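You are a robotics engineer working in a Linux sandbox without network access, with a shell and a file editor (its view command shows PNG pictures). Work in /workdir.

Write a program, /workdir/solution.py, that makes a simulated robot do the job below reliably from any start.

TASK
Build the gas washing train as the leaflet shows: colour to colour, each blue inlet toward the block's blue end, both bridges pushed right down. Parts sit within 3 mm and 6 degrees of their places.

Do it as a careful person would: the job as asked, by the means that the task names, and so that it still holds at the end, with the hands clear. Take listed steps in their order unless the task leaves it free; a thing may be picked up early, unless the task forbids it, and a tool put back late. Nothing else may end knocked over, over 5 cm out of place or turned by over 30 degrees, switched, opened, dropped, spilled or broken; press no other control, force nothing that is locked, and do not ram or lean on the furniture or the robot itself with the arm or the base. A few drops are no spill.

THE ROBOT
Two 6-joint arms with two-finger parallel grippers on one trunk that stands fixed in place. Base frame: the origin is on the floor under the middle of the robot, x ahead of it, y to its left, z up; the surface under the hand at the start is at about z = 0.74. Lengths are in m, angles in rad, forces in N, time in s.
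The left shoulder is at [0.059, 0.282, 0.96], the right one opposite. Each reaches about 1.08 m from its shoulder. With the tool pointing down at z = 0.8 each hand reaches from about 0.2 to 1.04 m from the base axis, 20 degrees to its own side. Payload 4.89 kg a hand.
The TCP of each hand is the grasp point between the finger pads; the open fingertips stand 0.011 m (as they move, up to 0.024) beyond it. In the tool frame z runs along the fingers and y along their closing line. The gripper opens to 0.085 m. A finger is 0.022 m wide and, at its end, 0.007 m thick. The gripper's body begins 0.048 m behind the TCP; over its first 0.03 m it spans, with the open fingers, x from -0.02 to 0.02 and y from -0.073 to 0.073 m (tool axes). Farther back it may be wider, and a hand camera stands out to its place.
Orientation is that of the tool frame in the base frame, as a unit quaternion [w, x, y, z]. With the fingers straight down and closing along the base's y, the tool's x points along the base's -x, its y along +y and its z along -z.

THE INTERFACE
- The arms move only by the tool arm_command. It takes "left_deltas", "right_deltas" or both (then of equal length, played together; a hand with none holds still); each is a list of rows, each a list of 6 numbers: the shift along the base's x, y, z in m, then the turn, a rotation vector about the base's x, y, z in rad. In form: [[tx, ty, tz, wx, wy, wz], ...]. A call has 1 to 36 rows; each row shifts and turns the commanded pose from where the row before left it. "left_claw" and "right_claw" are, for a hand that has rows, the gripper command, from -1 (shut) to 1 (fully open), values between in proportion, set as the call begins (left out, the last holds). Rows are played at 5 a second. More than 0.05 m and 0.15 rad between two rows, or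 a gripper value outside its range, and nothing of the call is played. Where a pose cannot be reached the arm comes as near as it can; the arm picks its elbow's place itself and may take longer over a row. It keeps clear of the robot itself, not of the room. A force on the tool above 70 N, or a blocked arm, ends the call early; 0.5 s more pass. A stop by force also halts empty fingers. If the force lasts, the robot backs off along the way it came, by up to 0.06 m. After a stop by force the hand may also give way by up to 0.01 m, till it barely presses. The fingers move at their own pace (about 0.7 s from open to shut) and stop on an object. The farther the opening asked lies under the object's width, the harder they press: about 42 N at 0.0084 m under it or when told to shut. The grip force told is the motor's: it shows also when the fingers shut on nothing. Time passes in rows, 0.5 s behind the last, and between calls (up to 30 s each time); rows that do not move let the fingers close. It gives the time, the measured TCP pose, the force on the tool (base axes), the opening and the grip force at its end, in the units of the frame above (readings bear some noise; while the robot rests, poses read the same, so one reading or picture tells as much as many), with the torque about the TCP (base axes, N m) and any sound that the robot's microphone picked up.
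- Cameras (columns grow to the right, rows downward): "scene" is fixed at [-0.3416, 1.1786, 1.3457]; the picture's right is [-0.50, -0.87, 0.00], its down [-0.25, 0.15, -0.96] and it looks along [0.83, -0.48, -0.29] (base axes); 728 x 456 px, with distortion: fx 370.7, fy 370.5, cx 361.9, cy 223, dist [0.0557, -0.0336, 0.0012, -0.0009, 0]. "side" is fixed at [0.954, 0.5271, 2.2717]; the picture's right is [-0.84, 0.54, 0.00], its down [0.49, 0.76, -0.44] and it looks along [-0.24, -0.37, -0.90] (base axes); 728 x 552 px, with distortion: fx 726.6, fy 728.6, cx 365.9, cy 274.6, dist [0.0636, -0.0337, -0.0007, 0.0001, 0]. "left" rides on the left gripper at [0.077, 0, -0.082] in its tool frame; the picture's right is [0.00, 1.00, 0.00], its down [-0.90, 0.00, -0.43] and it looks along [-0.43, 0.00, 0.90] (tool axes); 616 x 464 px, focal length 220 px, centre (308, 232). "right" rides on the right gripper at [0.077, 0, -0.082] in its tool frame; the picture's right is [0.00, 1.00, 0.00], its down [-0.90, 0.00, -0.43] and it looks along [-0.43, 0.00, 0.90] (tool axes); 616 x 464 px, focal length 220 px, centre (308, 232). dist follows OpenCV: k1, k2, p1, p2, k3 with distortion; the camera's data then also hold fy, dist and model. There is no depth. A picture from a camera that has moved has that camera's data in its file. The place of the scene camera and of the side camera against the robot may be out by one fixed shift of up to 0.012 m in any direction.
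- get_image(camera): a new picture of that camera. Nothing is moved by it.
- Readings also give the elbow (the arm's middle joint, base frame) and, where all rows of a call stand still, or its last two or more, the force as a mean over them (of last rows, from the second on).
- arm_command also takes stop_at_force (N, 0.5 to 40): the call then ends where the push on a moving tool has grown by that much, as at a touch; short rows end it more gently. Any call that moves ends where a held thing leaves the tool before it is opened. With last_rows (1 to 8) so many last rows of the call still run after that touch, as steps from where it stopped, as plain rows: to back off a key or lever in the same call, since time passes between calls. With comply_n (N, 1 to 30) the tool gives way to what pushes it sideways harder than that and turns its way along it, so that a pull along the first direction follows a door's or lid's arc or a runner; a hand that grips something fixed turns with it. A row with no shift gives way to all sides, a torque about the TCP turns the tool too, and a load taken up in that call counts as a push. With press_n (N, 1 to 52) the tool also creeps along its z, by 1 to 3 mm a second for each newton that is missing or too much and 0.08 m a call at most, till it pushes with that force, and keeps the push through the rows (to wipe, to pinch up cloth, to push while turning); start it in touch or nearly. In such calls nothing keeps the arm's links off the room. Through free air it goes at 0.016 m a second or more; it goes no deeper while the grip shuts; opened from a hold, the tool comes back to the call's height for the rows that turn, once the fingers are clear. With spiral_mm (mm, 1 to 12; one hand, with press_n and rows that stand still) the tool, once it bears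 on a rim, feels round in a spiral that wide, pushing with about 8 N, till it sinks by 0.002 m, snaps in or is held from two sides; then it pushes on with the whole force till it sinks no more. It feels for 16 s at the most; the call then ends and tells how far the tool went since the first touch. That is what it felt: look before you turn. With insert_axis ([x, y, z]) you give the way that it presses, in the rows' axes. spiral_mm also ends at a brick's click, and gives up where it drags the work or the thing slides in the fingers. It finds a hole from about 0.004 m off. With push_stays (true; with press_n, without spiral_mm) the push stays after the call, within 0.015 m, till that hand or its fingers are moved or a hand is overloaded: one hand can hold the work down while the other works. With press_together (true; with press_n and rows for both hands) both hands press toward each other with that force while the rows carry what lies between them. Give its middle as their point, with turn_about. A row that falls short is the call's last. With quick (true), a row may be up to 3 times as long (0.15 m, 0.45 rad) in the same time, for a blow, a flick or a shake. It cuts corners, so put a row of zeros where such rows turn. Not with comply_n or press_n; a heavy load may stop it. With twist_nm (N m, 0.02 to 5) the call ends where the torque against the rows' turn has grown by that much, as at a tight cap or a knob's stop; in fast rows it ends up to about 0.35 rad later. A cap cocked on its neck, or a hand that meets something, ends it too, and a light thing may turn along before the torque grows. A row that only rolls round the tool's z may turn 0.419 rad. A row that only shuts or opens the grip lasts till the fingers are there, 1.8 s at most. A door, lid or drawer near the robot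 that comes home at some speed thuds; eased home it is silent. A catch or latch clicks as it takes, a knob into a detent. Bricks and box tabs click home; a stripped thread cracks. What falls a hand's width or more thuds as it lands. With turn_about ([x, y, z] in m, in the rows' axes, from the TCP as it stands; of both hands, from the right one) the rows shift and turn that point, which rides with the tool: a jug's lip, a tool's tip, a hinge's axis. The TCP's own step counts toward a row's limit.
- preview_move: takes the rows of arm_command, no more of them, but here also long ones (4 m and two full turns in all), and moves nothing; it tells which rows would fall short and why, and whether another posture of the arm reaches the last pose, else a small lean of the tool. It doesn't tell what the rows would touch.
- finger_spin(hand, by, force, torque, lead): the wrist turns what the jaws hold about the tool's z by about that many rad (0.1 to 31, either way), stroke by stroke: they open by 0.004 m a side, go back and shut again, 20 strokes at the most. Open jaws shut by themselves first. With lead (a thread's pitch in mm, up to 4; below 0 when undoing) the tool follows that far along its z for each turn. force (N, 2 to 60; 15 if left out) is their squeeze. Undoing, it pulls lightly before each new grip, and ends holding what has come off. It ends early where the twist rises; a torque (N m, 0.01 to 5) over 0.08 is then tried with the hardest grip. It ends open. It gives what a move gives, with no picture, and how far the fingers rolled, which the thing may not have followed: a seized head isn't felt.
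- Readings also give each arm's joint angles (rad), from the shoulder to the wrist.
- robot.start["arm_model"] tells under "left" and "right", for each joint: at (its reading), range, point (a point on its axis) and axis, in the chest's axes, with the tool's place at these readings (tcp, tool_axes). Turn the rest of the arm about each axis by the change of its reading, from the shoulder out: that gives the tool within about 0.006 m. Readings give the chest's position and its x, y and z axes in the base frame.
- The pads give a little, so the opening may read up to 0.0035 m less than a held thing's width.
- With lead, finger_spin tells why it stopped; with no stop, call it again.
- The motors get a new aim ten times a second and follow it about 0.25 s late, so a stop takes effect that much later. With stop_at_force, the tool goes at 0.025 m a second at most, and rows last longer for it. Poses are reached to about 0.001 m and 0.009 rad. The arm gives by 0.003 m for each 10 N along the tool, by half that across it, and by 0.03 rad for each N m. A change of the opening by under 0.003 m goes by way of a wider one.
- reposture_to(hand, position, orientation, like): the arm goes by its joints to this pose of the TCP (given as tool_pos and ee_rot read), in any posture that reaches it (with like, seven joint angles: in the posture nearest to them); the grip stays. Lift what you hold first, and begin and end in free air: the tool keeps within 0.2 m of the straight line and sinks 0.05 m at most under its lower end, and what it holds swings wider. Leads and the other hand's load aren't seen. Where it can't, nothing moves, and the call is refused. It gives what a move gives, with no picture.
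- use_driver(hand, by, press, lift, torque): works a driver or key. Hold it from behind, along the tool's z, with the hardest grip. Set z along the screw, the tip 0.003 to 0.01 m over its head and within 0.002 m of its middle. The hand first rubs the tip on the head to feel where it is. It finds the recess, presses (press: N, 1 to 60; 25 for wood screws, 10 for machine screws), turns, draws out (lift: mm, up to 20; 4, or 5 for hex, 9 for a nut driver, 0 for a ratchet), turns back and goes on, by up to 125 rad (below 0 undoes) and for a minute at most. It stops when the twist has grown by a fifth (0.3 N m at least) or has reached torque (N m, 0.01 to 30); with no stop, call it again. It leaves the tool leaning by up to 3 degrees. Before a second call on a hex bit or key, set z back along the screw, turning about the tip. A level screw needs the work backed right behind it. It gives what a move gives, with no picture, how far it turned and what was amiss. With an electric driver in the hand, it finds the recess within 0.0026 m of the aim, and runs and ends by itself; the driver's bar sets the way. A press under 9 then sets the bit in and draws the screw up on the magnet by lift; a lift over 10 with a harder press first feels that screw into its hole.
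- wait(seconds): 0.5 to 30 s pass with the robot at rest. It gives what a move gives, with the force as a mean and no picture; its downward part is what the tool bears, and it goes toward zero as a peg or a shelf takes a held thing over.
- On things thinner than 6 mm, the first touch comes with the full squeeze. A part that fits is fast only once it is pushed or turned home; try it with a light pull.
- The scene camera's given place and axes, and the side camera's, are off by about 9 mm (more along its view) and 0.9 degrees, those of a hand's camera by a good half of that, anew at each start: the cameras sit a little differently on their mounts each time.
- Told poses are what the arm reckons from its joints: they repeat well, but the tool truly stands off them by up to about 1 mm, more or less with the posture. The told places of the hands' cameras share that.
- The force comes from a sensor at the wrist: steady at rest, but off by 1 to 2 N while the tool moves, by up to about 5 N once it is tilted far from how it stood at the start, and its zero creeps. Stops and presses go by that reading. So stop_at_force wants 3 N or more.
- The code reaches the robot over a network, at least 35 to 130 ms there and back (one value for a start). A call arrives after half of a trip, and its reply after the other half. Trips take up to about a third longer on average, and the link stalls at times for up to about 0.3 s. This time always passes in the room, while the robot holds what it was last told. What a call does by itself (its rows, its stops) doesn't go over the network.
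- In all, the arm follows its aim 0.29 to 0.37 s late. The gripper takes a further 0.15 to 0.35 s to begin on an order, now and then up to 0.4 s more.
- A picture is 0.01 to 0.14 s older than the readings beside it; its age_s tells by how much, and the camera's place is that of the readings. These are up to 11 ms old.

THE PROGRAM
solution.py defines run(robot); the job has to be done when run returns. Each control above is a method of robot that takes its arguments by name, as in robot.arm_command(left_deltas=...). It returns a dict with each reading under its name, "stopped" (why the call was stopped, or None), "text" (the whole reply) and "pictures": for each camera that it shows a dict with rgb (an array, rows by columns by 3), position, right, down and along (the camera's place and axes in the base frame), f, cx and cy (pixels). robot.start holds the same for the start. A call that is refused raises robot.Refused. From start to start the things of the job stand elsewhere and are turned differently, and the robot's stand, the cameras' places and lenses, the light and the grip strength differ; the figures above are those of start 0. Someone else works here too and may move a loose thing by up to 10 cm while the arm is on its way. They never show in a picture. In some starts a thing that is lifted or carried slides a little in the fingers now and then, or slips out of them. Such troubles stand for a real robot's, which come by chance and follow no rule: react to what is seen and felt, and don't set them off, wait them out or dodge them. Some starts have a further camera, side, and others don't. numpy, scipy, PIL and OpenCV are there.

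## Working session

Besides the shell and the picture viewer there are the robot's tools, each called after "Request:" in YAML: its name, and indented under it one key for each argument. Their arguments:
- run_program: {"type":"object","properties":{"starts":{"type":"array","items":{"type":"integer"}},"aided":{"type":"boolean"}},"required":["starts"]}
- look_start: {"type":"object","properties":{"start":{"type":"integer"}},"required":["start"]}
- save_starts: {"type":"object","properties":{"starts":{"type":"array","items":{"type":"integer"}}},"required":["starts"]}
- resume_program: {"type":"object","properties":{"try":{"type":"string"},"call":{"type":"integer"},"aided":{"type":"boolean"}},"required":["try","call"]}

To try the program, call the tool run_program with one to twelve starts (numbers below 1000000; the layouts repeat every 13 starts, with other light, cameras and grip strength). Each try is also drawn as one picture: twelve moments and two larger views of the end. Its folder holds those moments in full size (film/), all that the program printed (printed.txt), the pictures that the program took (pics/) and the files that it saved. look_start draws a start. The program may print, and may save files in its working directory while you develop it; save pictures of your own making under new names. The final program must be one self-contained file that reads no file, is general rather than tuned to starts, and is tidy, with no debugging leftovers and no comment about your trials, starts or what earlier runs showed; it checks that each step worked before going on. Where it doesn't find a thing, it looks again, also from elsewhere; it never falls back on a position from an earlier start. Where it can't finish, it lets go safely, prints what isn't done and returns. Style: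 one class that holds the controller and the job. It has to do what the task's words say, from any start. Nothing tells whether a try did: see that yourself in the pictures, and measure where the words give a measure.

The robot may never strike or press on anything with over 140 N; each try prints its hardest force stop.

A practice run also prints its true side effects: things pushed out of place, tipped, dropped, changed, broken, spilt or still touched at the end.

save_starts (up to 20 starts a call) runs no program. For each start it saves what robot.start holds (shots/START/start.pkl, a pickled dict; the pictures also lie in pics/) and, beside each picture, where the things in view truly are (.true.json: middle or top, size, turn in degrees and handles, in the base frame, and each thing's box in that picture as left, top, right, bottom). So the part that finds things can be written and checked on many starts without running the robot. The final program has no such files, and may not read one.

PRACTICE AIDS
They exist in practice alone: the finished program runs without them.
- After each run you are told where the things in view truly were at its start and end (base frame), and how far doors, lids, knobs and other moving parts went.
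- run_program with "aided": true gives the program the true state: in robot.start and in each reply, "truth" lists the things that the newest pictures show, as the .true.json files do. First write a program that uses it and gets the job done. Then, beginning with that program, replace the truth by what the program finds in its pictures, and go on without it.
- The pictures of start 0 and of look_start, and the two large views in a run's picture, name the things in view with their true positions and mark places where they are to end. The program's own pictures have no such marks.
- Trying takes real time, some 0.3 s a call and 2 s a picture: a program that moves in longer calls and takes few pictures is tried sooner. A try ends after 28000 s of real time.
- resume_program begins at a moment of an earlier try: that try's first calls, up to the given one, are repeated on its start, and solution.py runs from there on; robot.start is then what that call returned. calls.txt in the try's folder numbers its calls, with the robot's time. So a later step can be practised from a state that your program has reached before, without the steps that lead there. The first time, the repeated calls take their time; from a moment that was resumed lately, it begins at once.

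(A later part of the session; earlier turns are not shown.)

```bash
cd /workdir; cat dev/core.py
```

```text
import functools
import itertools
from types import SimpleNamespace as Record

import cv2
import numpy as np
from scipy import ndimage
from scipy.spatial.transform import Rotation

X, Y, Z = np.eye(3)
MM = 0.001
FREE = 1.0


def frame(rotation=np.eye(3), position=(0, 0, 0)):
    pose = np.eye(4)
    pose[:3, :3] = rotation
    pose[:3, 3] = position
    return pose


def turn(vector):
    return Rotation.from_rotvec(vector).as_matrix()


def shift(vector):
    return frame(position=vector)


def twist(six):
    return frame(turn(six[3:]), six[:3])


def upright(position, yaw):
    return frame(turn(Z * yaw), position)


def yaw_of(pose):
    return np.arctan2(pose[1, 0], pose[0, 0])


def tilt_of(pose):
    return np.arccos(np.clip(pose[2, 2], -1, 1))


def invert(pose):
    return np.linalg.inv(pose)


def apply(pose, points):
    return np.asarray(points) @ pose[:3, :3].T + pose[:3, 3]


def unit(vectors):
    vectors = np.asarray(vectors, float)
    return vectors / (np.linalg.norm(vectors, axis=-1, keepdims=True) + 1e-12)


def ring(count):
    angles = np.arange(count) * 2 * np.pi / count
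    return np.c_[np.cos(angles), np.sin(angles), np.zeros(count)]


def solid(points, sides, skin, pose, tone=None, clear=False):
    """A convex piece: its corners, its faces, closer bounds with bevels, and points spread over its surface."""
    normals = np.vstack([ring(sides), Z, -Z, unit(ring(8) + Z), unit(ring(8) - Z), ring(4) @ turn(Z * np.pi / 4)])
    points, normals = apply(pose, points), normals @ pose[:3, :3].T
    centre, bounds = (points.min(0) + points.max(0)) / 2, np.c_[normals, -(points @ normals.T).max(0)]
    return Record(points=points, planes=bounds[:sides + 2], bounds=bounds, skin=apply(pose, skin), tone=tone,
                  clear=clear, centre=centre, radius=np.linalg.norm(points - centre, axis=1).max())


def lathe(profile, x=0.0, y=0.0, z=0.0, lean=0.0, tone=None, clear=False):
    """A round piece from (radius, height) pairs in millimetres, its axis leaning toward x."""
    radii, heights = np.array(profile).T * MM
    points = np.vstack([ring(36) * radius + Z * height for radius, height in zip(radii, heights)])
    skin = np.vstack([ring(int(radii.max() / MM) + 2) * np.interp(height, heights, radii) + Z * height
                      for height in np.linspace(heights[0], heights[-1], int(np.ptp(heights) / (6 * MM)) + 2)])
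    return solid(points, 12, skin, frame(turn(Y * np.radians(lean)), np.array([x, y, z]) * MM), tone, clear)


def box(xs, ys, zs, pose=np.eye(4)):
    points = np.array(list(itertools.product(xs, ys, zs))) * MM
    return solid(points, 4, points, pose)


def edge_marks(corners, tone=None, normal=Z, closed=True, step=4.0):
    """Samples of a flat outline that runs anticlockwise round its normal: point, way out, normal."""
    corners = np.array(corners, float)
    rows = []
    for a, b in list(zip(corners, np.roll(corners, -1, 0)))[:None if closed else -1]:
        count = max(1, int(np.linalg.norm(b - a) / step))
        out = unit(np.cross(b - a, normal))
        rows += [np.r_[(a + (b - a) * (i + 0.5) / count) * MM, out, normal] for i in range(count)]
    return Record(rows=np.array(rows), tone=tone)


def rectangle_marks(xs, ys, z, tone=None, step=4.0):
    return edge_marks([(xs[i], ys[j], z) for i, j in ((0, 0), (1, 0), (1, 1), (0, 1))], tone, step=step)


def circle_marks(x, y, z, radius, tone=None, count=24):
    out = ring(count)
    return Record(rows=np.c_[(out * radius + (x, y, z)) * MM, out, np.tile(Z, (count, 1))], tone=tone)


def band_marks(radius, zs, tone, count=72):
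    out = ring(count)
    rows = [np.c_[(out * radius + Z * z) * MM, np.tile(way, (count, 1)), out] for z, way in zip(zs, (-Z, Z))]
    return Record(rows=np.vstack(rows), tone=tone)


def ramp(values, low, high):
    return np.clip((values - low) / (high - low), 0, 1)


def white_gains(rgb):
    pixels = cv2.blur(rgb, (5, 5)).reshape(-1, 3).astype(np.float32)
    top, low = pixels.max(1), pixels.min(1)
    pixels = pixels[(top < 245) & (top > 60) & (top - low < 0.22 * top)]
    if len(pixels) < 500:
        return np.ones(3, np.float32)
    bright = pixels[pixels[:, 1] >= np.quantile(pixels[:, 1], 0.85)]
    white = np.median(bright, axis=0)
    return np.clip(white.mean() / white, 0.85, 1.18).astype(np.float32)


def tone_maps(image):
    hue, sat, val = cv2.split(cv2.cvtColor(cv2.GaussianBlur(image, (0, 0), 0.6), cv2.COLOR_RGB2HSV))
    lit = ramp(sat * val, 12, 24)

    def near(middle, width):
        return ramp(np.abs((hue - middle + 180) % 360 - 180), width + 8, width)

    maps = {"red": near(2, 14) * ramp(sat, 0.28, 0.45) * lit,
            "yellow": near(47, 10) * ramp(sat, 0.36, 0.52) * ramp(sat * val, 40, 70),
            "green": near(135, 28) * ramp(sat, 0.18, 0.33) * lit,
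            "blue": near(226, 11) * ramp(sat, 0.42, 0.54) * lit,
            "white": ramp(sat, 0.3, 0.2) * ramp(val, 70, 130) * ramp(image[..., 0] / (image[..., 2] + 1), 0.9, 0.98)}
    return {tone: values.astype(np.float32) for tone, values in maps.items()}


def sample(image, pixels):
    shape = pixels.shape[:-1]
    flat = pixels.reshape(-1, 2).astype(np.float32)
    padded = np.zeros((-(-len(flat) // 512) * 512, 2), np.float32)
    padded[:len(flat)] = flat
    values = cv2.remap(image, padded.reshape(-1, 512, 2), None, cv2.INTER_LINEAR)
    return values.reshape(len(padded), *image.shape[2:])[:len(flat)].reshape(shape + image.shape[2:])


def camera_pose(view):
    return view.told @ view.trim


def project(view, local):
    depth = np.maximum(local[..., 2:], 0.01)
    return local[..., :2] / depth * view.focal + view.centre


def pixels_of(view, points):
    return project(view, apply(invert(camera_pose(view)), points))


def hidden(eye, points, parts, skip=None):
    """Which points have an opaque solid of the parts between themselves and the eye."""
    result = np.zeros(len(points), bool)
    for part in parts:
        back = invert(part.pose)
        start, rays = apply(back, eye), (points - eye) @ part.pose[:3, :3]
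        lengths = np.linalg.norm(rays, axis=1)
        for body in part.solids:
            if body.clear or body is skip:
                continue
            to_centre = body.centre - start
            along = rays @ to_centre / lengths
            close = np.flatnonzero(to_centre @ to_centre - along ** 2 < body.radius ** 2)
            if not len(close):
                continue
            height = body.planes[:, :3] @ start + body.planes[:, 3] + 0.3 * MM
            slope = rays[close] @ body.planes[:, :3].T
            crossing = -height / np.where(np.abs(slope) < 1e-9, 1e-9, slope)
            enter = np.where(slope < -1e-9, crossing, 0).max(1)
            leave = np.where(slope >= -1e-9, crossing, 9).min(1)
            result[close] |= (enter < leave) & (enter < 1 - 0.5 * MM / lengths[close])
    return result


def outlines(part, view, others):
    """Visible edge samples of a part: (tone, points in the base frame, pixels, normals in the picture)."""
    camera = camera_pose(view)
    eye, to_camera = camera[:3, 3], invert(camera) @ part.pose
    groups = []
    for body in part.solids:
        local = apply(to_camera, body.points)
        if body.tone is None or local[:, 2].min() < 0.02:
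            continue
        flat = project(view, local)
        order = cv2.convexHull(flat.astype(np.float32), returnPoints=False)[:, 0]
        order = np.r_[order, order[0]]
        steps = np.diff(flat[order], axis=0)
        run = np.r_[0, np.cumsum(np.linalg.norm(steps, axis=1) + 1e-9)]
        count = int(np.clip(run[-1] / 2.0, 8, 70))
        at = (np.arange(count) + 0.5) * run[-1] / count
        side = np.searchsorted(run, at) - 1
        share = ((at - run[side]) / (run[side + 1] - run[side]))[:, None]
        points = body.points[order[side]] * (1 - share) + body.points[order[side + 1]] * share
        groups.append((body, body.tone, points, unit(steps[side][:, ::-1] * (1, -1))))
    for marks in part.marks:
        points, out, normal = np.split(marks.rows, 3, axis=1)
        facing = np.sum(unit(apply(invert(part.pose), eye) - points) * normal, axis=1) > 0.25
        facing &= apply(to_camera, points)[:, 2] > 0.03
        points, out, normal = points[facing], out[facing], normal[facing]
        here, across, along = (project(view, apply(to_camera, points + step * MM))
                               for step in (0, out, np.cross(normal, out)))
        normals = unit((along - here)[:, ::-1] * (1, -1))
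        normals *= np.sign(np.sum(normals * (across - here), axis=1, keepdims=True))
        groups.append((None, marks.tone, points, normals))
    found = []
    for body, tone, points, normals in groups:
        if not len(points):
            continue
        points = apply(part.pose, points)
        pixels = pixels_of(view, points)
        keep = sample(view.open, pixels) > 0.99
        keep[keep] = ~hidden(eye, points[keep], others + [part] * (part.kind != "bottle"), body)
        if keep.any():
            found.append((tone, points[keep], pixels[keep], normals[keep]))
    return found


def find_edges(view, tone, pixels, normals, reach):
    """Along each normal, the offset in pixels of the best edge of that tone, and its strength."""
    offsets = np.arange(-reach - 2.5, reach + 2.51, 0.5)
    line = pixels[:, None] + normals[:, None] * offsets[:, None]
    colours = sample(view.image, line)
    contrast = np.linalg.norm(colours[:, 7:-3] - colours[:, 3:-7], axis=2)
    strength = contrast / (contrast + 25)
    if tone not in (None, "any"):
        inside = sample(view.maps[tone], line)
        drop = inside[:, 2:-8] - inside[:, 8:-2]
        if tone == "white":
            brighter = colours[:, 3:-7].min(2) > colours[:, 7:-3].min(2)
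            drop = np.maximum(drop, 0.7 * inside[:, 2:-8] * brighter)
        strength = strength * np.clip(drop, 0, 1)
    best = np.argmax(strength * np.exp(-0.5 * (offsets[5:-5] / (reach + 0.5)) ** 2), axis=1)
    rows = np.arange(len(best))
    window = colours[rows[:, None], best[:, None] + np.arange(11)]
    slopes = np.diff(window, axis=1)
    slopes = np.maximum(np.einsum("nkc,nc->nk", slopes, unit(slopes[:, 3:7].sum(1))), 0)
    slopes = np.maximum(slopes - 0.3 * slopes[:, 2:8].max(1, keepdims=True), 0) * (0.3, 0.7, 1, 1, 1, 1, 1, 1, 0.7, 0.3)
    fine = slopes @ (np.arange(10) - 4.5) / (slopes.sum(1) + 1e-6) * 0.5
    return offsets[best + 5] + fine, strength[rows, best]


def refine(parts, views, others=(), reaches=(5, 3, 2, 1.5), trim=None):
    """Fits the parts' poses to the edges in the views; with trim, a camera's mount too.

    part.slack holds how far each of its six freedoms may go, in the axes part.basis.
    Each part gets .support, the share of its visible outline that lies on an edge."""
    count = 6 * len(parts) + 6
    slack = np.concatenate([part.slack for part in parts] + [[6 * MM] * 3 + [0.012] * 3])
    stiffness = 1 / np.maximum(slack, 1e-7) ** 2
    total = np.zeros(count)
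    for reach in reaches:
        rows, misses, weights, owners = [], [], [], []
        for view in views:
            camera = camera_pose(view)
            for index, part in enumerate(parts):
                rest = [other for other in list(parts) + list(others) if other is not part]
                basis = part.pose @ part.basis
                for tone, points, pixels, normals in outlines(part, view, rest):
                    miss, strength = find_edges(view, tone, pixels, normals, reach)
                    local = apply(invert(camera), points)
                    pull = np.c_[normals, -np.sum(normals * local[:, :2], axis=1) / local[:, 2]]
                    pull *= view.focal / local[:, 2:]
                    own = pull @ camera[:3, :3].T @ basis[:3, :3]
                    row = np.zeros((len(points), count))
                    row[:, 6 * index:6 * index + 6] = np.c_[own, np.cross(apply(invert(basis), points), own)]
                    if view.trim is trim:
                        row[:, -6:] = -np.c_[pull, np.cross(local, pull)]
                    rows.append(row)
                    misses.append(miss)
                    weights.append(ramp(strength, 0.12, 0.45) * (0.6 if tone in ("white", "any", None) else 1))
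                    owners.append(np.full(len(points), index))
        if not rows:
            for part in parts:
                part.support, part.samples = 0.0, 0
            return
        rows, misses, weights, owners = (np.concatenate(a) for a in (rows, misses, weights, owners))
        step = np.zeros(count)
        for scale in np.array([1.0, 0.6, 0.4, 0.3, 0.3]) * reach:
            robust = weights / (1 + ((misses - rows @ step) / scale) ** 2) ** 2
            step = np.linalg.solve(rows.T @ (rows * robust[:, None]) + np.diag(stiffness),
                                   rows.T @ (robust * misses) - stiffness * total)
        total += step
        on_edge = (np.abs(misses - rows @ step) < 1.0) & (weights > 0.2)
        for index, part in enumerate(parts):
            part.pose = part.pose @ part.basis @ twist(step[6 * index:6 * index + 6]) @ invert(part.basis)
            part.samples = int(np.sum(owners == index))
            part.support = on_edge[owners == index].sum() / max(part.samples, 1)
        if trim is not None:
            trim[:] = trim @ twist(step[-6:])
```

```bash
cd /workdir; cat dev/kin.py dev/parts.py
```

```text
from core import *


def arm_of(model, chest):
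    """Link lengths of an arm, and the mirror that makes a right arm of it."""
    points, axes = np.array(model["point"]) + chest, np.array(model["axis"])
    across = axes[1]

    def planar(a, b):
        return np.linalg.norm(np.cross(b - a, across))

    tcp = np.array(model["tcp"]) + chest
    tool_z = np.array(model["tool_axes"])[:, 2]
    wrist_link = np.linalg.norm(np.cross(points[6] - points[5], tool_z))
    hand = (tcp - points[5]) @ tool_z
    mirror = np.array([1.0, axes[0][2], 1.0])
    return Record(base=points[0] * mirror, mirror=mirror, offset=abs((points[5] - points[0]) @ across),
                  upper=planar(points[1], points[3]), fore=planar(points[3], points[4]),
                  wrist=wrist_link, hand=hand, limits=np.delete(np.array(model["range"]), 2, 0))


def joints_for(arm, poses):
    """Joint angles for tool poses, elbow up; not-a-number where a pose is out of reach."""
    tool_x, tool_z = poses[..., :3, 0] * arm.mirror, poses[..., :3, 2] * arm.mirror
    wrist = poses[..., :3, 3] * arm.mirror - arm.hand * tool_z - arm.base
    with np.errstate(invalid="ignore"):
        pan = np.arctan2(wrist[..., 1], wrist[..., 0]) - np.arcsin(arm.offset / np.hypot(wrist[..., 0], wrist[..., 1]))
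        out = np.stack([np.cos(pan), np.sin(pan), 0 * pan], -1)
        across = np.cross(Z, out)
        link = unit(np.cross(tool_z, across))
        reach = np.sum((wrist - arm.wrist * link) * out, -1)
        rise = (wrist - arm.wrist * link)[..., 2]
        elbow = np.arccos((reach ** 2 + rise ** 2 - arm.upper ** 2 - arm.fore ** 2) / (2 * arm.upper * arm.fore))
        lift = np.arctan2(reach, rise) - np.arctan2(arm.fore * np.sin(elbow), arm.upper + arm.fore * np.cos(elbow))
        pitch = np.arctan2(-link[..., 2], np.sum(link * out, -1))
        swing = np.arccos(np.sum(tool_z * across, -1))
        roll = np.arctan2(np.sum(tool_x * np.cross(link, tool_z), -1), -np.sum(tool_x * link, -1))
    return np.stack([pan, lift, elbow, lift + elbow - pitch, swing, roll], -1)


def arm_shape(arm, joints):
    """Tool poses, and the places of shoulder, elbow (two sides), forearm end, wrist corner and wrist."""
    pan, lift, elbow, bend, swing, roll = np.moveaxis(joints[..., None], -2, 0)
    out = np.concatenate([np.cos(pan), np.sin(pan), 0 * pan], -1)
    across = np.cross(Z, out)
    pitch = lift + elbow - bend
    link = np.cos(pitch) * out - np.sin(pitch) * Z
    knee = arm.base + arm.upper * (np.sin(lift) * out + np.cos(lift) * Z)
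    end = knee + arm.fore * (np.sin(lift + elbow) * out + np.cos(lift + elbow) * Z)
    side = arm.offset * across
    wrist = end + side + arm.wrist * link
    tool_z = np.cos(swing) * across + np.sin(swing) * np.cross(across, link)
    tool_x = -np.cos(roll) * link + np.sin(roll) * np.cross(link, tool_z)
    tool_x, tool_z, tcp = (vector * arm.mirror for vector in (tool_x, tool_z, wrist + arm.hand * tool_z))
    poses = np.zeros(joints.shape[:-1] + (4, 4))
    poses[..., :3, :] = np.stack([tool_x, np.cross(tool_z, tool_x), tool_z, tcp], -1)
    poses[..., 3, 3] = 1
    return poses, np.stack([arm.base + side, knee + side, knee, end, end + side, wrist], -2) * arm.mirror


def finger_reach(width):
    """How far the fingertips stand beyond the TCP at an opening."""
    return np.sqrt(0.0575 ** 2 - (width / 2 - 0.0057) ** 2) - 0.033
from kin import *

COLOURS = ("red", "yellow", "green")
TONES = COLOURS + ("blue", "white")
TABLE = 0.74
SURVEY_HEIGHT = 0.32
BACK_OFF = 0.075
MOST_LEAN = 1.6
CAMERA_MOUNT = frame(turn(Y * -0.445) @ turn(Z * np.pi / 2), (0.077, 0, -0.082))
BRIDGE_SEAT = 35.5
STEP_SCALE = np.array([1, 1, 1, 0.2, 0.2, 0.2])
PITCH, BLOCK_TOP, SOCKET_FLOOR = 76, 34, 9
BOTTLE_TOP, NIPPLE_X, NIPPLE_TOP, SLEEVE_X = 105.3, 17, 52, 21
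DIP_TUBE = {"red": 45, "yellow": 85, "green": 85}
ANY_POSE = np.full(6, FREE)
STANDING = np.array([FREE, FREE, 0.3 * MM, 0, 0, FREE])


def moved(part, pose, slack=None):
    """A copy of a part to try another pose with."""
    return Record(**{**vars(part), "pose": pose, "slack": part.slack if slack is None else np.array(slack, float)})


def new_part(kind, solids, marks=(), colour=None, **more):
    part = Record(kind=kind, colour=colour, name=f"{colour} {kind}" if colour else kind, solids=solids,
                  marks=list(marks), pose=None, basis=np.eye(4), slack=np.array(ANY_POSE), support=0.0, samples=0)
    vars(part).update(more, skin=np.pad(np.vstack([body.skin for body in solids]), ((0, 0), (0, 1))))
    return part


def block_model():
    top = BLOCK_TOP
    marks = [edge_marks([(-106, -38, top), (122, -38, top), (122, 38, top), (-106, 38, top)], closed=False),
             edge_marks([(-106.2, -35, top), (-106.2, 35, top)], "blue", closed=False, step=3)]
    for index, colour in enumerate(COLOURS):
        x = (index - 1) * PITCH
        marks += [circle_marks(x, 0, top, 21.5), circle_marks(x, -29.7, top, 5.2, colour, 16)]
    return new_part("block", [box((-126, 122), (-38, 38), (0, top))], marks, slack=STANDING, needs=0.8)


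def rack_model():
    solids = [box((-62.5, 62.5), (-85, 85), (0, 12)), box((-62.5, -6.5), (-85, 85), (82, 100))]
    solids += [box((-62.5, -6.5), ys, (12, 82)) for ys in ((-85, -79), (79, 85))]
    solids += [lathe([(3, 12), (3, 34)], x=43.5, y=y, clear=True) for y in (-61, -19, 19, 61)]
    marks = [rectangle_marks((-62.5, -6.5), (-85, 85), 100),
             edge_marks([(-6.5, -85, 12), (62.5, -85, 12), (62.5, 85, 12), (-6.5, 85, 12)], closed=False)]
    marks += [circle_marks(-34.5, y, 100, 13) for y in (-56, 0, 56)]
    return new_part("rack", solids, marks, slack=STANDING, needs=0.7)


def leaflet_model():
    corners = np.array([(-210, -96, 3), (210, -96, 3), (210, 45, 263), (-210, 45, 263)])
    slope = unit(corners[2] - corners[1])
    sheet = frame(np.c_[X, slope, np.cross(X, slope)], corners[:2].mean(0) * MM)
    solids = [box((-212, 212), (0, 299), (-6, 0), pose=sheet), box((-210, 210), (-96, 96), (0, 2))]
    marks = [edge_marks(corners, "white", sheet[:3, 2], step=12)]
    return new_part("leaflet", solids, marks, slack=STANDING, needs=0.6)


def probes(tone, weight, *rings):
    """Places that should (weight above 0) or should not show a tone, as rings of x, radius, z and count."""
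    points = np.vstack([ring(count) * radius + (x, 0, z) for x, radius, z, count in rings]) * MM
    return Record(tone=tone, points=points, weight=weight / len(points))


def bottle_model(colour):
    solids = [lathe([(20.8, 0), (20.8, 76)]), lathe([(17, 76), (17, BOTTLE_TOP)])]
    signs = [probes(colour, 1, (0, 20.8, 61, 16)), probes(colour, -0.5, (0, 0, 61, 1)),
             probes(colour, -0.7, (0, 33, 61, 8), (0, 20.8, 40, 8), (0, 20.8, 82, 8))]
    return new_part("bottle", solids, [band_marks(20.8, (53.2, 68.5), colour)], colour, signs=signs, tone=colour,
                    anchor=np.array([0, 0, 61 * MM]), blob=14 * MM, needs=0.45, overlap=25 * MM, entries=(0.033,))


def head_model(colour):
    nipple = [(3.87, NIPPLE_TOP - 1.8), (2.9, NIPPLE_TOP - 0.3)]
    solids = [lathe([(16.8, 0), (16.8, 14), (14.8, 15.9)], tone=colour),
              lathe([(10.3, -21), (11.8, -18), (12.25, 0)], tone="white"),
              lathe([(3.87, 32)] + nipple, x=NIPPLE_X, tone="white"),
              lathe([(3.87, 35.5)] + nipple, x=-NIPPLE_X, tone="blue"),
              lathe([(5.95, 30.3), (5.95, 35.5)], x=-NIPPLE_X, tone="blue"),
              lathe([(4.5 if colour == "green" else 3.2, -DIP_TUBE[colour]), (3.2, -21)], clear=True)]
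    for side in (-1, 1):
        solids += [lathe([(4, 0), (4, 17)], x=side * 4.5, z=16, lean=side * 45, clear=True),
                   lathe([(4, 26.5), (4, 32)], x=side * NIPPLE_X, clear=True)]
    signs = [probes(colour, 1, (0, 13, 8, 8)), probes(colour, -0.5, (0, 9, -8, 4), (0, 9, 24, 4), (0, 24, 8, 8)),
             probes("blue", 1, (-NIPPLE_X, 0, 33, 1), (-NIPPLE_X, 0, 40, 1), (-NIPPLE_X, 0, 47, 1)),
             probes("blue", -0.7, (-NIPPLE_X, 13, 40, 4)),
             probes("white", 0.3, (NIPPLE_X, 0, 37, 1), (NIPPLE_X, 0, 47, 1)), probes("white", 0.3, (0, 7, -12, 4))]
    return new_part("head", solids, (), colour, signs=signs, tone=colour, anchor=np.array([0, 0, 8 * MM]),
                    blob=7 * MM, needs=0.52, overlap=21 * MM, entries=((DIP_TUBE[colour] + 14) * MM, 0.028))


def bridge_model():
    solids = [lathe([(7.55, 0), (7.55, 17.5), (5.6, 19.6)], x=side * SLEEVE_X, tone="red") for side in (-1, 1)]
    solids += [lathe([(4.5, 19), (4.5, 40)], x=side * SLEEVE_X, clear=True) for side in (-1, 1)]
    solids += [lathe([(4.5, -22), (4.5, 22)], z=41.3, lean=90, clear=True)]
    signs = [probes("red", 1, *[(side * SLEEVE_X, 3, z, 3) for side in (-1, 1) for z in (4, 15)]),
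             probes("red", -1, *[(side * SLEEVE_X, 15, 9.5, 6) for side in (-1, 1)])]
    return new_part("bridge", solids, signs=signs, tone="red", anchor=np.array([SLEEVE_X, 0, 9.5]) * MM,
                    blob=4 * MM, needs=0.6, overlap=(NIPPLE_TOP - BRIDGE_SEAT) * MM, entries=(0.023,))
```

```bash
cd /workdir; cat dev/search.py dev/space.py
```

```text
from parts import *


def new_view(picture, trim, gains):
    """A hand camera's picture with its colour maps; .open is 1 where the picture may be used."""
    image = picture["rgb"].astype(np.float32) * gains
    axes = Rotation.from_matrix(np.c_[picture["right"], picture["down"], picture["along"]]).as_matrix()
    return Record(told=frame(axes, picture["position"]), trim=trim, image=image, maps=tone_maps(image),
                  open=np.pad(np.ones(np.subtract(image.shape[:2], 8), np.float32), 4), focal=picture["f"],
                  centre=np.array([picture["cx"], picture["cy"]]) - 0.5)


def mask_out(view, spheres, margin):
    local = apply(invert(camera_pose(view)), spheres[:, :3])
    ahead = local[:, 2] > 0.03
    radii = (spheres[ahead, 3] + margin) * view.focal / local[ahead, 2] + 3
    for pixel, radius in zip(project(view, local[ahead]).round().astype(int).tolist(), radii.astype(int).tolist()):
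        cv2.circle(view.open, pixel, radius, 0, -1)


def new_grid(low, high, step):
    return Record(low=np.array(low[:2], float), step=step,
                  size=tuple(np.ceil((np.array(high[:2]) - low[:2]) / step).astype(int)))


def plan_map(view, image, grid, z):
    """The picture as it falls on the level z; rows run along y and columns along x."""
    to_camera = invert(camera_pose(view))
    local = np.c_[to_camera[:3, :2] * grid.step, apply(to_camera, np.r_[grid.low, z])]
    lens = np.array([[view.focal, 0, view.centre[0]], [0, view.focal, view.centre[1]], [0, 0, 1]])
    return cv2.warpPerspective(image, lens @ local, grid.size, flags=cv2.INTER_LINEAR | cv2.WARP_INVERSE_MAP)


def worth(view):
    """How much each pixel tells about the table top: nothing where it looks level or shows the gripper."""
    rows, columns = np.indices(view.open.shape)
    rays = unit(np.dstack([columns - view.centre[0], rows - view.centre[1], np.full(rows.shape, view.focal)]))
    return (view.open * ramp(-rays @ camera_pose(view)[2, :3], 0.3, 0.6)).astype(np.float32)


def peaks(scores, spread, count):
    """Indices of the highest local maxima, the best first."""
    found = np.argwhere((scores == ndimage.maximum_filter(scores, spread)) & (scores > 0))
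    return found[np.argsort(-scores[tuple(found.T)])[:count]]


def standing_guesses(part, views, low, high, count=4):
    """Likely poses of a thing that stands on the table, from the edges and colours of its marks."""
    grid, fine = new_grid(low, high, 5 * MM), new_grid(np.array(low) - 1.25 * MM, high, 2.5 * MM)
    weights = [worth(view) for view in views]
    border = 50
    levels = {}

    def level(z, tone):
        if (z, tone) not in levels:
            total, seen = 0.0, 0.0
            for view, weight in zip(views, weights):
                share = plan_map(view, weight, grid, TABLE + z)
                if tone:
                    values = plan_map(view, view.maps[tone], fine, TABLE + z)
                    values = cv2.resize(cv2.dilate(values, np.ones((3, 3))), grid.size, interpolation=cv2.INTER_AREA)
                else:
                    plan = plan_map(view, view.image, fine, TABLE + z)
                    along_x, along_y = (cv2.Sobel(plan, -1, *order) / 4 for order in ((1, 0), (0, 1)))
                    doubled = np.dstack([(along_x ** 2 - along_y ** 2).sum(2), 2 * (along_x * along_y).sum(2)])
                    doubled /= np.linalg.norm(doubled, axis=2, keepdims=True) + 25 ** 2
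                    values = cv2.resize(cv2.GaussianBlur(doubled, (0, 0), 1), grid.size, interpolation=cv2.INTER_AREA)
                    values = values[..., 0] + 1j * values[..., 1]
                total, seen = total + values * share, seen + share
            levels[z, tone] = np.pad(total / (seen + 0.5), border)
        return levels[z, tone]

    probes = []
    for marks in part.marks:
        for point, out, _ in marks.rows[::4].reshape(-1, 3, 3):
            if abs(out[2]) < 0.01 or abs(out[0]) < 0.01:
                probes.append((point, np.arctan2(out[1], out[0]), level(round(point[2], 2), None)))
            if marks.tone:
                inside = point - out * (5 * MM)
                probes.append((inside, None, level(round(inside[2], 2), marks.tone)))
    yaws = np.radians(np.arange(0, 360, 4))
    scores = np.zeros((len(yaws),) + grid.size[::-1], np.float32)
    for score, yaw in zip(scores, yaws):
        for point, angle, values in probes:
            column, row = np.round(turn(Z * yaw) @ point / grid.step).astype(int)[:2] + border
            window = values[row:row + grid.size[1], column:column + grid.size[0]]
            score += window if angle is None else (window * np.complex64(np.exp(-2j * (angle + yaw)))).real
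    return [upright(np.r_[grid.low + np.array([column, row]) * grid.step, TABLE], yaws[index])
            for index, row, column in peaks(scores, 9, count)]


def hit_heights(view, parts):
    """For each pixel, the height at which its ray first meets an opaque solid of the parts."""
    camera = camera_pose(view)
    heights = np.zeros(view.open.shape, np.float32)
    for part in parts:
        for body in part.solids:
            if body.clear:
                continue
            flat = pixels_of(view, apply(part.pose, body.points))
            low, high = (np.clip(corner, 0, heights.shape[::-1]).astype(int) for corner in (flat.min(0), flat.max(0) + 2))
            rows, columns = np.mgrid[low[1]:high[1], low[0]:high[0]]
            rays = np.stack([columns - view.centre[0], rows - view.centre[1], 0 * rows + view.focal], -1) @ camera[:3, :3].T
            planes = body.planes @ invert(part.pose)
            slope = (rays @ planes[:, :3].T).astype(np.float32)
            crossing = -np.float32(planes @ camera[:, 3]) / np.where(np.abs(slope) < 1e-6, 1e-6, slope)
            enter = np.where(slope < -1e-6, crossing, 0).max(2)
            hit = enter < np.where(slope >= -1e-6, crossing, 9).min(2)
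            window = heights[low[1]:high[1], low[0]:high[0]]
            window[:] = np.maximum(window, hit * (camera[2, 3] + enter * rays[..., 2]))
    return heights


def tone_volume(views, screens, low, high):
    """How strongly the views that see a place show each tone there; cells are indexed by z, y and x."""
    grid = new_grid(low, high, 3 * MM)
    levels = np.arange(low[2], high[2], grid.step)
    totals = np.zeros((len(levels),) + grid.size[::-1] + (len(TONES) + 1,), np.float32)
    for view in views:
        layers = np.dstack([view.maps[tone] for tone in TONES] + [np.ones_like(view.open)]) * worth(view)[..., None]
        heights = hit_heights(view, screens)
        for total, z in zip(totals, levels):
            total += plan_map(view, layers, grid, z) * (plan_map(view, heights, grid, z) < z)[..., None]
    tones = {tone: totals[..., index] / (totals[..., -1] + 0.7) for index, tone in enumerate(TONES)}
    return Record(low=np.array(low, float), step=grid.step, tones=tones)


def orientations(kind):
    if kind == "bottle":
        return np.array([turn(axis * np.pi / 2) for axis in ring(24)])
    angles = [(yaw, tilt, spin - yaw) for tilt in np.arange(0, 121, 10)
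              for yaw in np.linspace(0, 360, int(36 * np.sin(np.radians(tilt))) + 1, endpoint=False)
              for spin in np.arange(0, 360, 12)]
    return Rotation.from_euler("ZYZ", angles, degrees=True).as_matrix()


def sign_scores(part, volume, rotations, origins):
    scores = 0.0
    for sign in part.signs:
        points = sign.points @ np.swapaxes(rotations, 1, 2) + origins[:, None]
        cells = np.moveaxis((points - volume.low) / volume.step, 2, 0)[::-1]
        scores = scores + sign.weight * ndimage.map_coordinates(volume.tones[sign.tone], cells, order=1).sum(1)
    return scores


def upright_guesses(part, volume, z, count):
    """Likely poses of a part that stands upright with its origin at the height z."""
    level = int(round((z + part.anchor[2] - volume.low[2]) / volume.step))
    if not 0 <= level < len(volume.tones[part.tone]):
        return []
    plan = ndimage.gaussian_filter(volume.tones[part.tone][level], part.blob / volume.step)
    cells = np.argwhere(plan > (0.015 if part.kind == "bottle" else 0.3))
    origins = np.c_[volume.low[:2] + cells[:, ::-1] * volume.step, np.full(len(cells), z)]
    yaws = np.arange(0, 2 * np.pi, 9 if part.kind == "bottle" else 0.2)
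    scores = np.zeros(plan.shape + yaws.shape)
    for index, yaw in enumerate(yaws):
        scores[cells[:, 0], cells[:, 1], index] = sign_scores(part, volume, turn(Z * yaw)[None], origins)
    return [upright(np.r_[volume.low[:2] + np.array([column, row]) * volume.step, z], yaws[index])
            for row, column, index in peaks(scores, 9, count)]


def tumbled_guesses(part, volume, table, count):
    """Likely poses of a part that lies or leans: its orientations are tried round each blob of its colour."""
    coarse = ndimage.uniform_filter(volume.tones[part.tone], 2)[::2, ::2, ::2]
    blobs = peaks(ndimage.gaussian_filter(coarse, part.blob / volume.step / 2, mode="constant"), 3, count + 4)
    rotations = orientations(part.kind)
    drops = (part.skin[:, :3] @ rotations[:, 2].T).min(0)
    nudges = np.array(list(itertools.product((-1, 0, 1), repeat=3))) * part.blob * 0.45
    found = []
    for blob in volume.low + (2 * blobs[:, ::-1] - 0.5) * volume.step:
        origins = blob - rotations @ part.anchor
        scores = sign_scores(part, volume, rotations, origins) - (origins[:, 2] + drops < table - 12 * MM)
        best = np.repeat(np.argsort(-scores)[:150], len(nudges))
        origins = origins[best] + np.resize(nudges, (len(best), 3))
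        scores = sign_scores(part, volume, rotations[best], origins) - (origins[:, 2] + drops[best] < table - 6 * MM)
        for _ in range(3):
            index = np.argmax(scores)
            found.append((scores[index], frame(rotations[best[index]], origins[index])))
            scores[np.einsum("nij,ij->n", rotations[best], rotations[best[index]]) > 2.7] = -9
    return [pose for score, pose in sorted(found, key=lambda entry: -entry[0])[:count] if score > 0.1]
from search import *

OPEN = 0.0852


def beads(start, end, count, radius, xs=(0,)):
    """Spheres along a line in the tool's y-z plane, in millimetres."""
    return [(x, y, z, radius) for y, z in np.linspace(start, end, count) for x in xs]


def finger_spheres(width):
    """One finger's linkage and its mirror image: x, y, z and radius in the tool frame."""
    half, tip = width / 2 / MM, finger_reach(width) / MM
    knuckle = np.array([55, -63]) + np.array([7, -24]) * width / OPEN
    joint, heel = (half + 7.5, tip - 44.5), (half + 25.5, tip - 51)
    finger = (beads((half, tip), (half + 7.5, tip), 2, 0, np.linspace(-11, 11, 5))
              + beads((half + 3.75, tip - 3.75), (half + 3.75, tip - 33.75), 7, 3.75, np.linspace(-7.3, 7.3, 4))
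              + beads((half + 7, tip - 13), (half + 7, tip - 38), 4, 6.5, (-1.5, 1.5))
              + beads((13.2, -77.5), joint, 7, 6.5, (-13, -4.5, 4.5, 13))
              + beads(knuckle, heel, 5, 6.5, (-7, 7)) + beads(joint, heel, 3, 6.5, (-7, 7))
              + beads((30, -84), knuckle, 4, 7, (-6.5, 6.5)))
    finger = np.array(finger) * MM
    return np.vstack([finger, finger * (1, -1, 1, 1)])


@functools.lru_cache(64)
def gripper_spheres(width):
    body = (beads((-13, -61), (13, -61), 3, 11, (-9, 9)) + beads((-27, -84), (27, -84), 4, 16, (-8, 8))
            + beads((0, -120), (0, -210), 5, 41) + beads((-6, -99), (6, -99), 2, 23, (82,))
            + beads((0, -110), (0, -110), 1, 17, (52,)) + beads((-6, -102), (6, -102), 2, 21, (-37,)))
    return np.vstack([finger_spheres(width), np.array(body) * MM])


def placed(poses, spheres):
    """Spheres given in a moving frame, at each of its poses."""
    centres = spheres[:, :3] @ np.swapaxes(poses[:, :3, :3], 1, 2) + poses[:, None, :3, 3]
    return np.dstack([centres, np.broadcast_to(spheres[:, 3], centres.shape[:2])])


def link_spheres(skeleton):
    """Spheres of shoulder and upper arm (8), forearm (8) and wrist (4)."""
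    links = ((0, 1, 8, 0.062), (2, 3, 8, 0.052), (4, 5, 4, 0.05))
    centres = np.concatenate([np.linspace(skeleton[:, a], skeleton[:, b], count, axis=1)
                              for a, b, count, _ in links], axis=1)
    radii = np.concatenate([[radius] * count for _, _, count, radius in links])
    return np.dstack([centres, np.broadcast_to(radii, centres.shape[:2])])


def gaps_between(first, second):
    distances = np.linalg.norm(first[:, :, None, :3] - second[:, None, :, :3], axis=3)
    return (distances - first[:, :, None, 3] - second[:, None, :, 3]).min((1, 2))


def obstacles_of(parts, skip=()):
    """For each part its bounding box, and the bounding planes of its pieces."""
    obstacles = []
    for part in parts:
        bodies = [body for body in part.solids if not any(body is other for other in skip)]
        corners = apply(part.pose, np.vstack([body.points for body in bodies]))
        obstacles.append(Record(low=corners.min(0)[:, None], high=corners.max(0)[:, None],
                                pieces=[(body.bounds @ invert(part.pose)).astype(np.float32) for body in bodies]))
    return obstacles


def piece_gaps(spheres, obstacles, far=0.03):
    """For each piece of the obstacles and each set of spheres, the least gap between them, up to far."""
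    columns = np.ascontiguousarray(spheres.reshape(-1, 4).T, np.float32)
    lows, highs = columns[:3] - (columns[3] + far), columns[:3] + (columns[3] + far)
    rows = [np.full(len(spheres), far)]
    for obstacle in obstacles:
        near = np.flatnonzero(np.all((lows < obstacle.high) & (highs > obstacle.low), axis=0))
        sets, starts = np.unique(near // spheres.shape[1], return_index=True)
        chosen = columns[:, near]
        for planes in obstacle.pieces:
            rows.append(rows[0].copy())
            if len(near):
                gaps = (planes[:, :3] @ chosen[:3] + planes[:, 3:]).max(0) - chosen[3]
                rows[-1][sets] = np.minimum(np.minimum.reduceat(gaps, starts), far)
    return np.array(rows)


def clearance(spheres, obstacles, floor=-np.inf, far=0.03):
    """For each set of spheres, the least gap to the obstacles and the floor, up to far."""
    return np.minimum(piece_gaps(spheres, obstacles, far).min(0), (spheres[..., 2] - spheres[..., 3]).min(1) - floor)


def step_between(start, end):
    """Shift and rotation vector, in base axes, from one pose to another."""
    rotation = end[..., :3, :3] @ np.swapaxes(start[..., :3, :3], -1, -2)
    return np.concatenate([end[..., :3, 3] - start[..., :3, 3], Rotation.from_matrix(rotation).as_rotvec()], -1)


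def straight(start, end, stride):
    step = step_between(start, end)
    count = int(np.ceil(max(np.linalg.norm(step[:3]) / stride, np.linalg.norm(step[3:]) / (3 * stride), 1)))
    return np.array([frame(turn(step[3:] * share) @ start[:3, :3], start[:3, 3] + step[:3] * share)
                     for share in np.linspace(0, 1, count + 1)])


def sweep(arm, start, end, stride):
    """Tool poses along a straight line in joint space."""
    poses = arm_shape(arm, np.linspace(start, end, 9))[0]
    steps = step_between(poses[:-1], poses[1:])
    longest = max(np.linalg.norm(steps[:, :3], axis=1).max(), np.linalg.norm(steps[:, 3:], axis=1).max() / 3.2)
    return arm_shape(arm, np.linspace(start, end, int(8 * longest / stride) + 2))[0]


def tool_down(yaw, pitch=0.0):
    return turn(Z * yaw) @ np.diag([-1.0, 1.0, -1.0]) @ turn(Y * pitch)


def handle(part, held, width, azimuths, options, fits=True):
    """Ways to grip a round piece of a part, as tool poses in the part's frame.

    An option is a tilt from the part's axis, the place (x, z) of the grip, how far the fingertips
    reach past it, how far the pads stand aside, and a cost. Grips that foul the part are left out."""
    poses, frames, costs = [], [], []
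    for (tilt, x, z, depth, aside, cost), azimuth, side in itertools.product(options, azimuths, (0, np.pi)):
        grip = upright((x * MM, 0, z * MM), np.radians(azimuth))
        reach = (aside * MM, 0, depth * MM - finger_reach(width))
        poses.append(grip @ frame(turn(Y * np.radians(tilt + 180))) @ upright(reach, side))
        frames.append(grip)
        costs.append(cost)
    poses = np.array(poses)
    rest = obstacles_of([moved(part, np.eye(4))], [part.solids[index] for index in held])
    gaps = clearance(placed(poses, gripper_spheres(width)), rest)
    for back in (0, 0.015, 0.03, 0.05):
        gaps = np.minimum(gaps, clearance(placed(poses @ shift(-Z * back), gripper_spheres(width + 8 * MM)), rest))
    keep = gaps > 1.2 * MM
    costs = np.array(costs) + 0.5 * ramp(gaps, 4 * MM, 0)
    return Record(width=width, poses=poses[keep], frames=np.array(frames)[keep], costs=costs[keep], fits=fits)


def handles_of(part):
    """A part's grips; those without .fits only serve to stand it up or to move it aside."""
    around = np.arange(0, 360, 10)
    if part.kind == "bottle":
        options = [(tilt, 0, z, 9, 0, cost) for tilt in (0, 12, 24, 36, 48, 60, 90) for z, cost in ((60, 0), (66, 0.1))]
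        return [handle(part, (0,), 0.0416, around[::2], options)]
    if part.kind == "head":
        options = [(0, 0, 8, 5.5, 0, 0), (12, 0, 9.5, 5, 0, 0.1)]
        options += [(tilt, 0, 9, 5.5, 0, 0.1) for tilt in (24, 35, 45)] + [(55, 0, 10, 5.5, 0, 0.1)]
        options += [(tilt, 0, 11.5, 6, 0, 0.1) for tilt in (65, 75, 90)]
        options += [(tilt, 0, 8, 6, 0, 0.4) for tilt in (55, 65, 75, 90, 105, 120)]
        return [handle(part, (0,), 0.0336, around, options)]
    bow = [(tilt, 0, 41, 7, 0, tilt / 30) for tilt in (0, 12, 24)]
    leaning = [(tilt, 0, 41, 7, 0, 0) for tilt in (0, 15, 30, 45)]
    sleeve = [(tilt, x, 12, 5, 0, 0.3) for tilt in (15, 30, 45, 60, 90) for x in (-SLEEVE_X, SLEEVE_X)]
    both = [(tilt, 0, 10, 4.5, 0, 0.2) for tilt in (0, 15, 30, 75, 90)]
    both += [(45, 0, 11.5, 0, aside, 0.2) for aside in (-3, 3)]
    return [handle(part, (4,), 0.009, (0, 180), bow), handle(part, (4,), 0.009, (0, 180), leaning, False),
            handle(part, (0, 1), 0.0151, (0, 180), sleeve, False), handle(part, (0, 1), 0.0571, (90, 270), both, False)]


def tightness(gaps):
    """The cost of passing things at these gaps."""
    return np.where(gaps > 1 * MM, 2 * ramp(gaps, 9 * MM, 0) ** 2, np.inf)


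def lean_of(poses):
    return np.arccos(np.clip(-poses[..., 2, 2], -1, 1))


def near_pose(pose, seat):
    """Whether a part has found its way into a place, though it may not sit right yet."""
    if pose is None or seat is None:
        return False
    offset = invert(seat) @ pose
    return np.hypot(*offset[:2, 3]) < 5 * MM and abs(offset[2, 3]) < 14 * MM and tilt_of(offset) < 0.2
```

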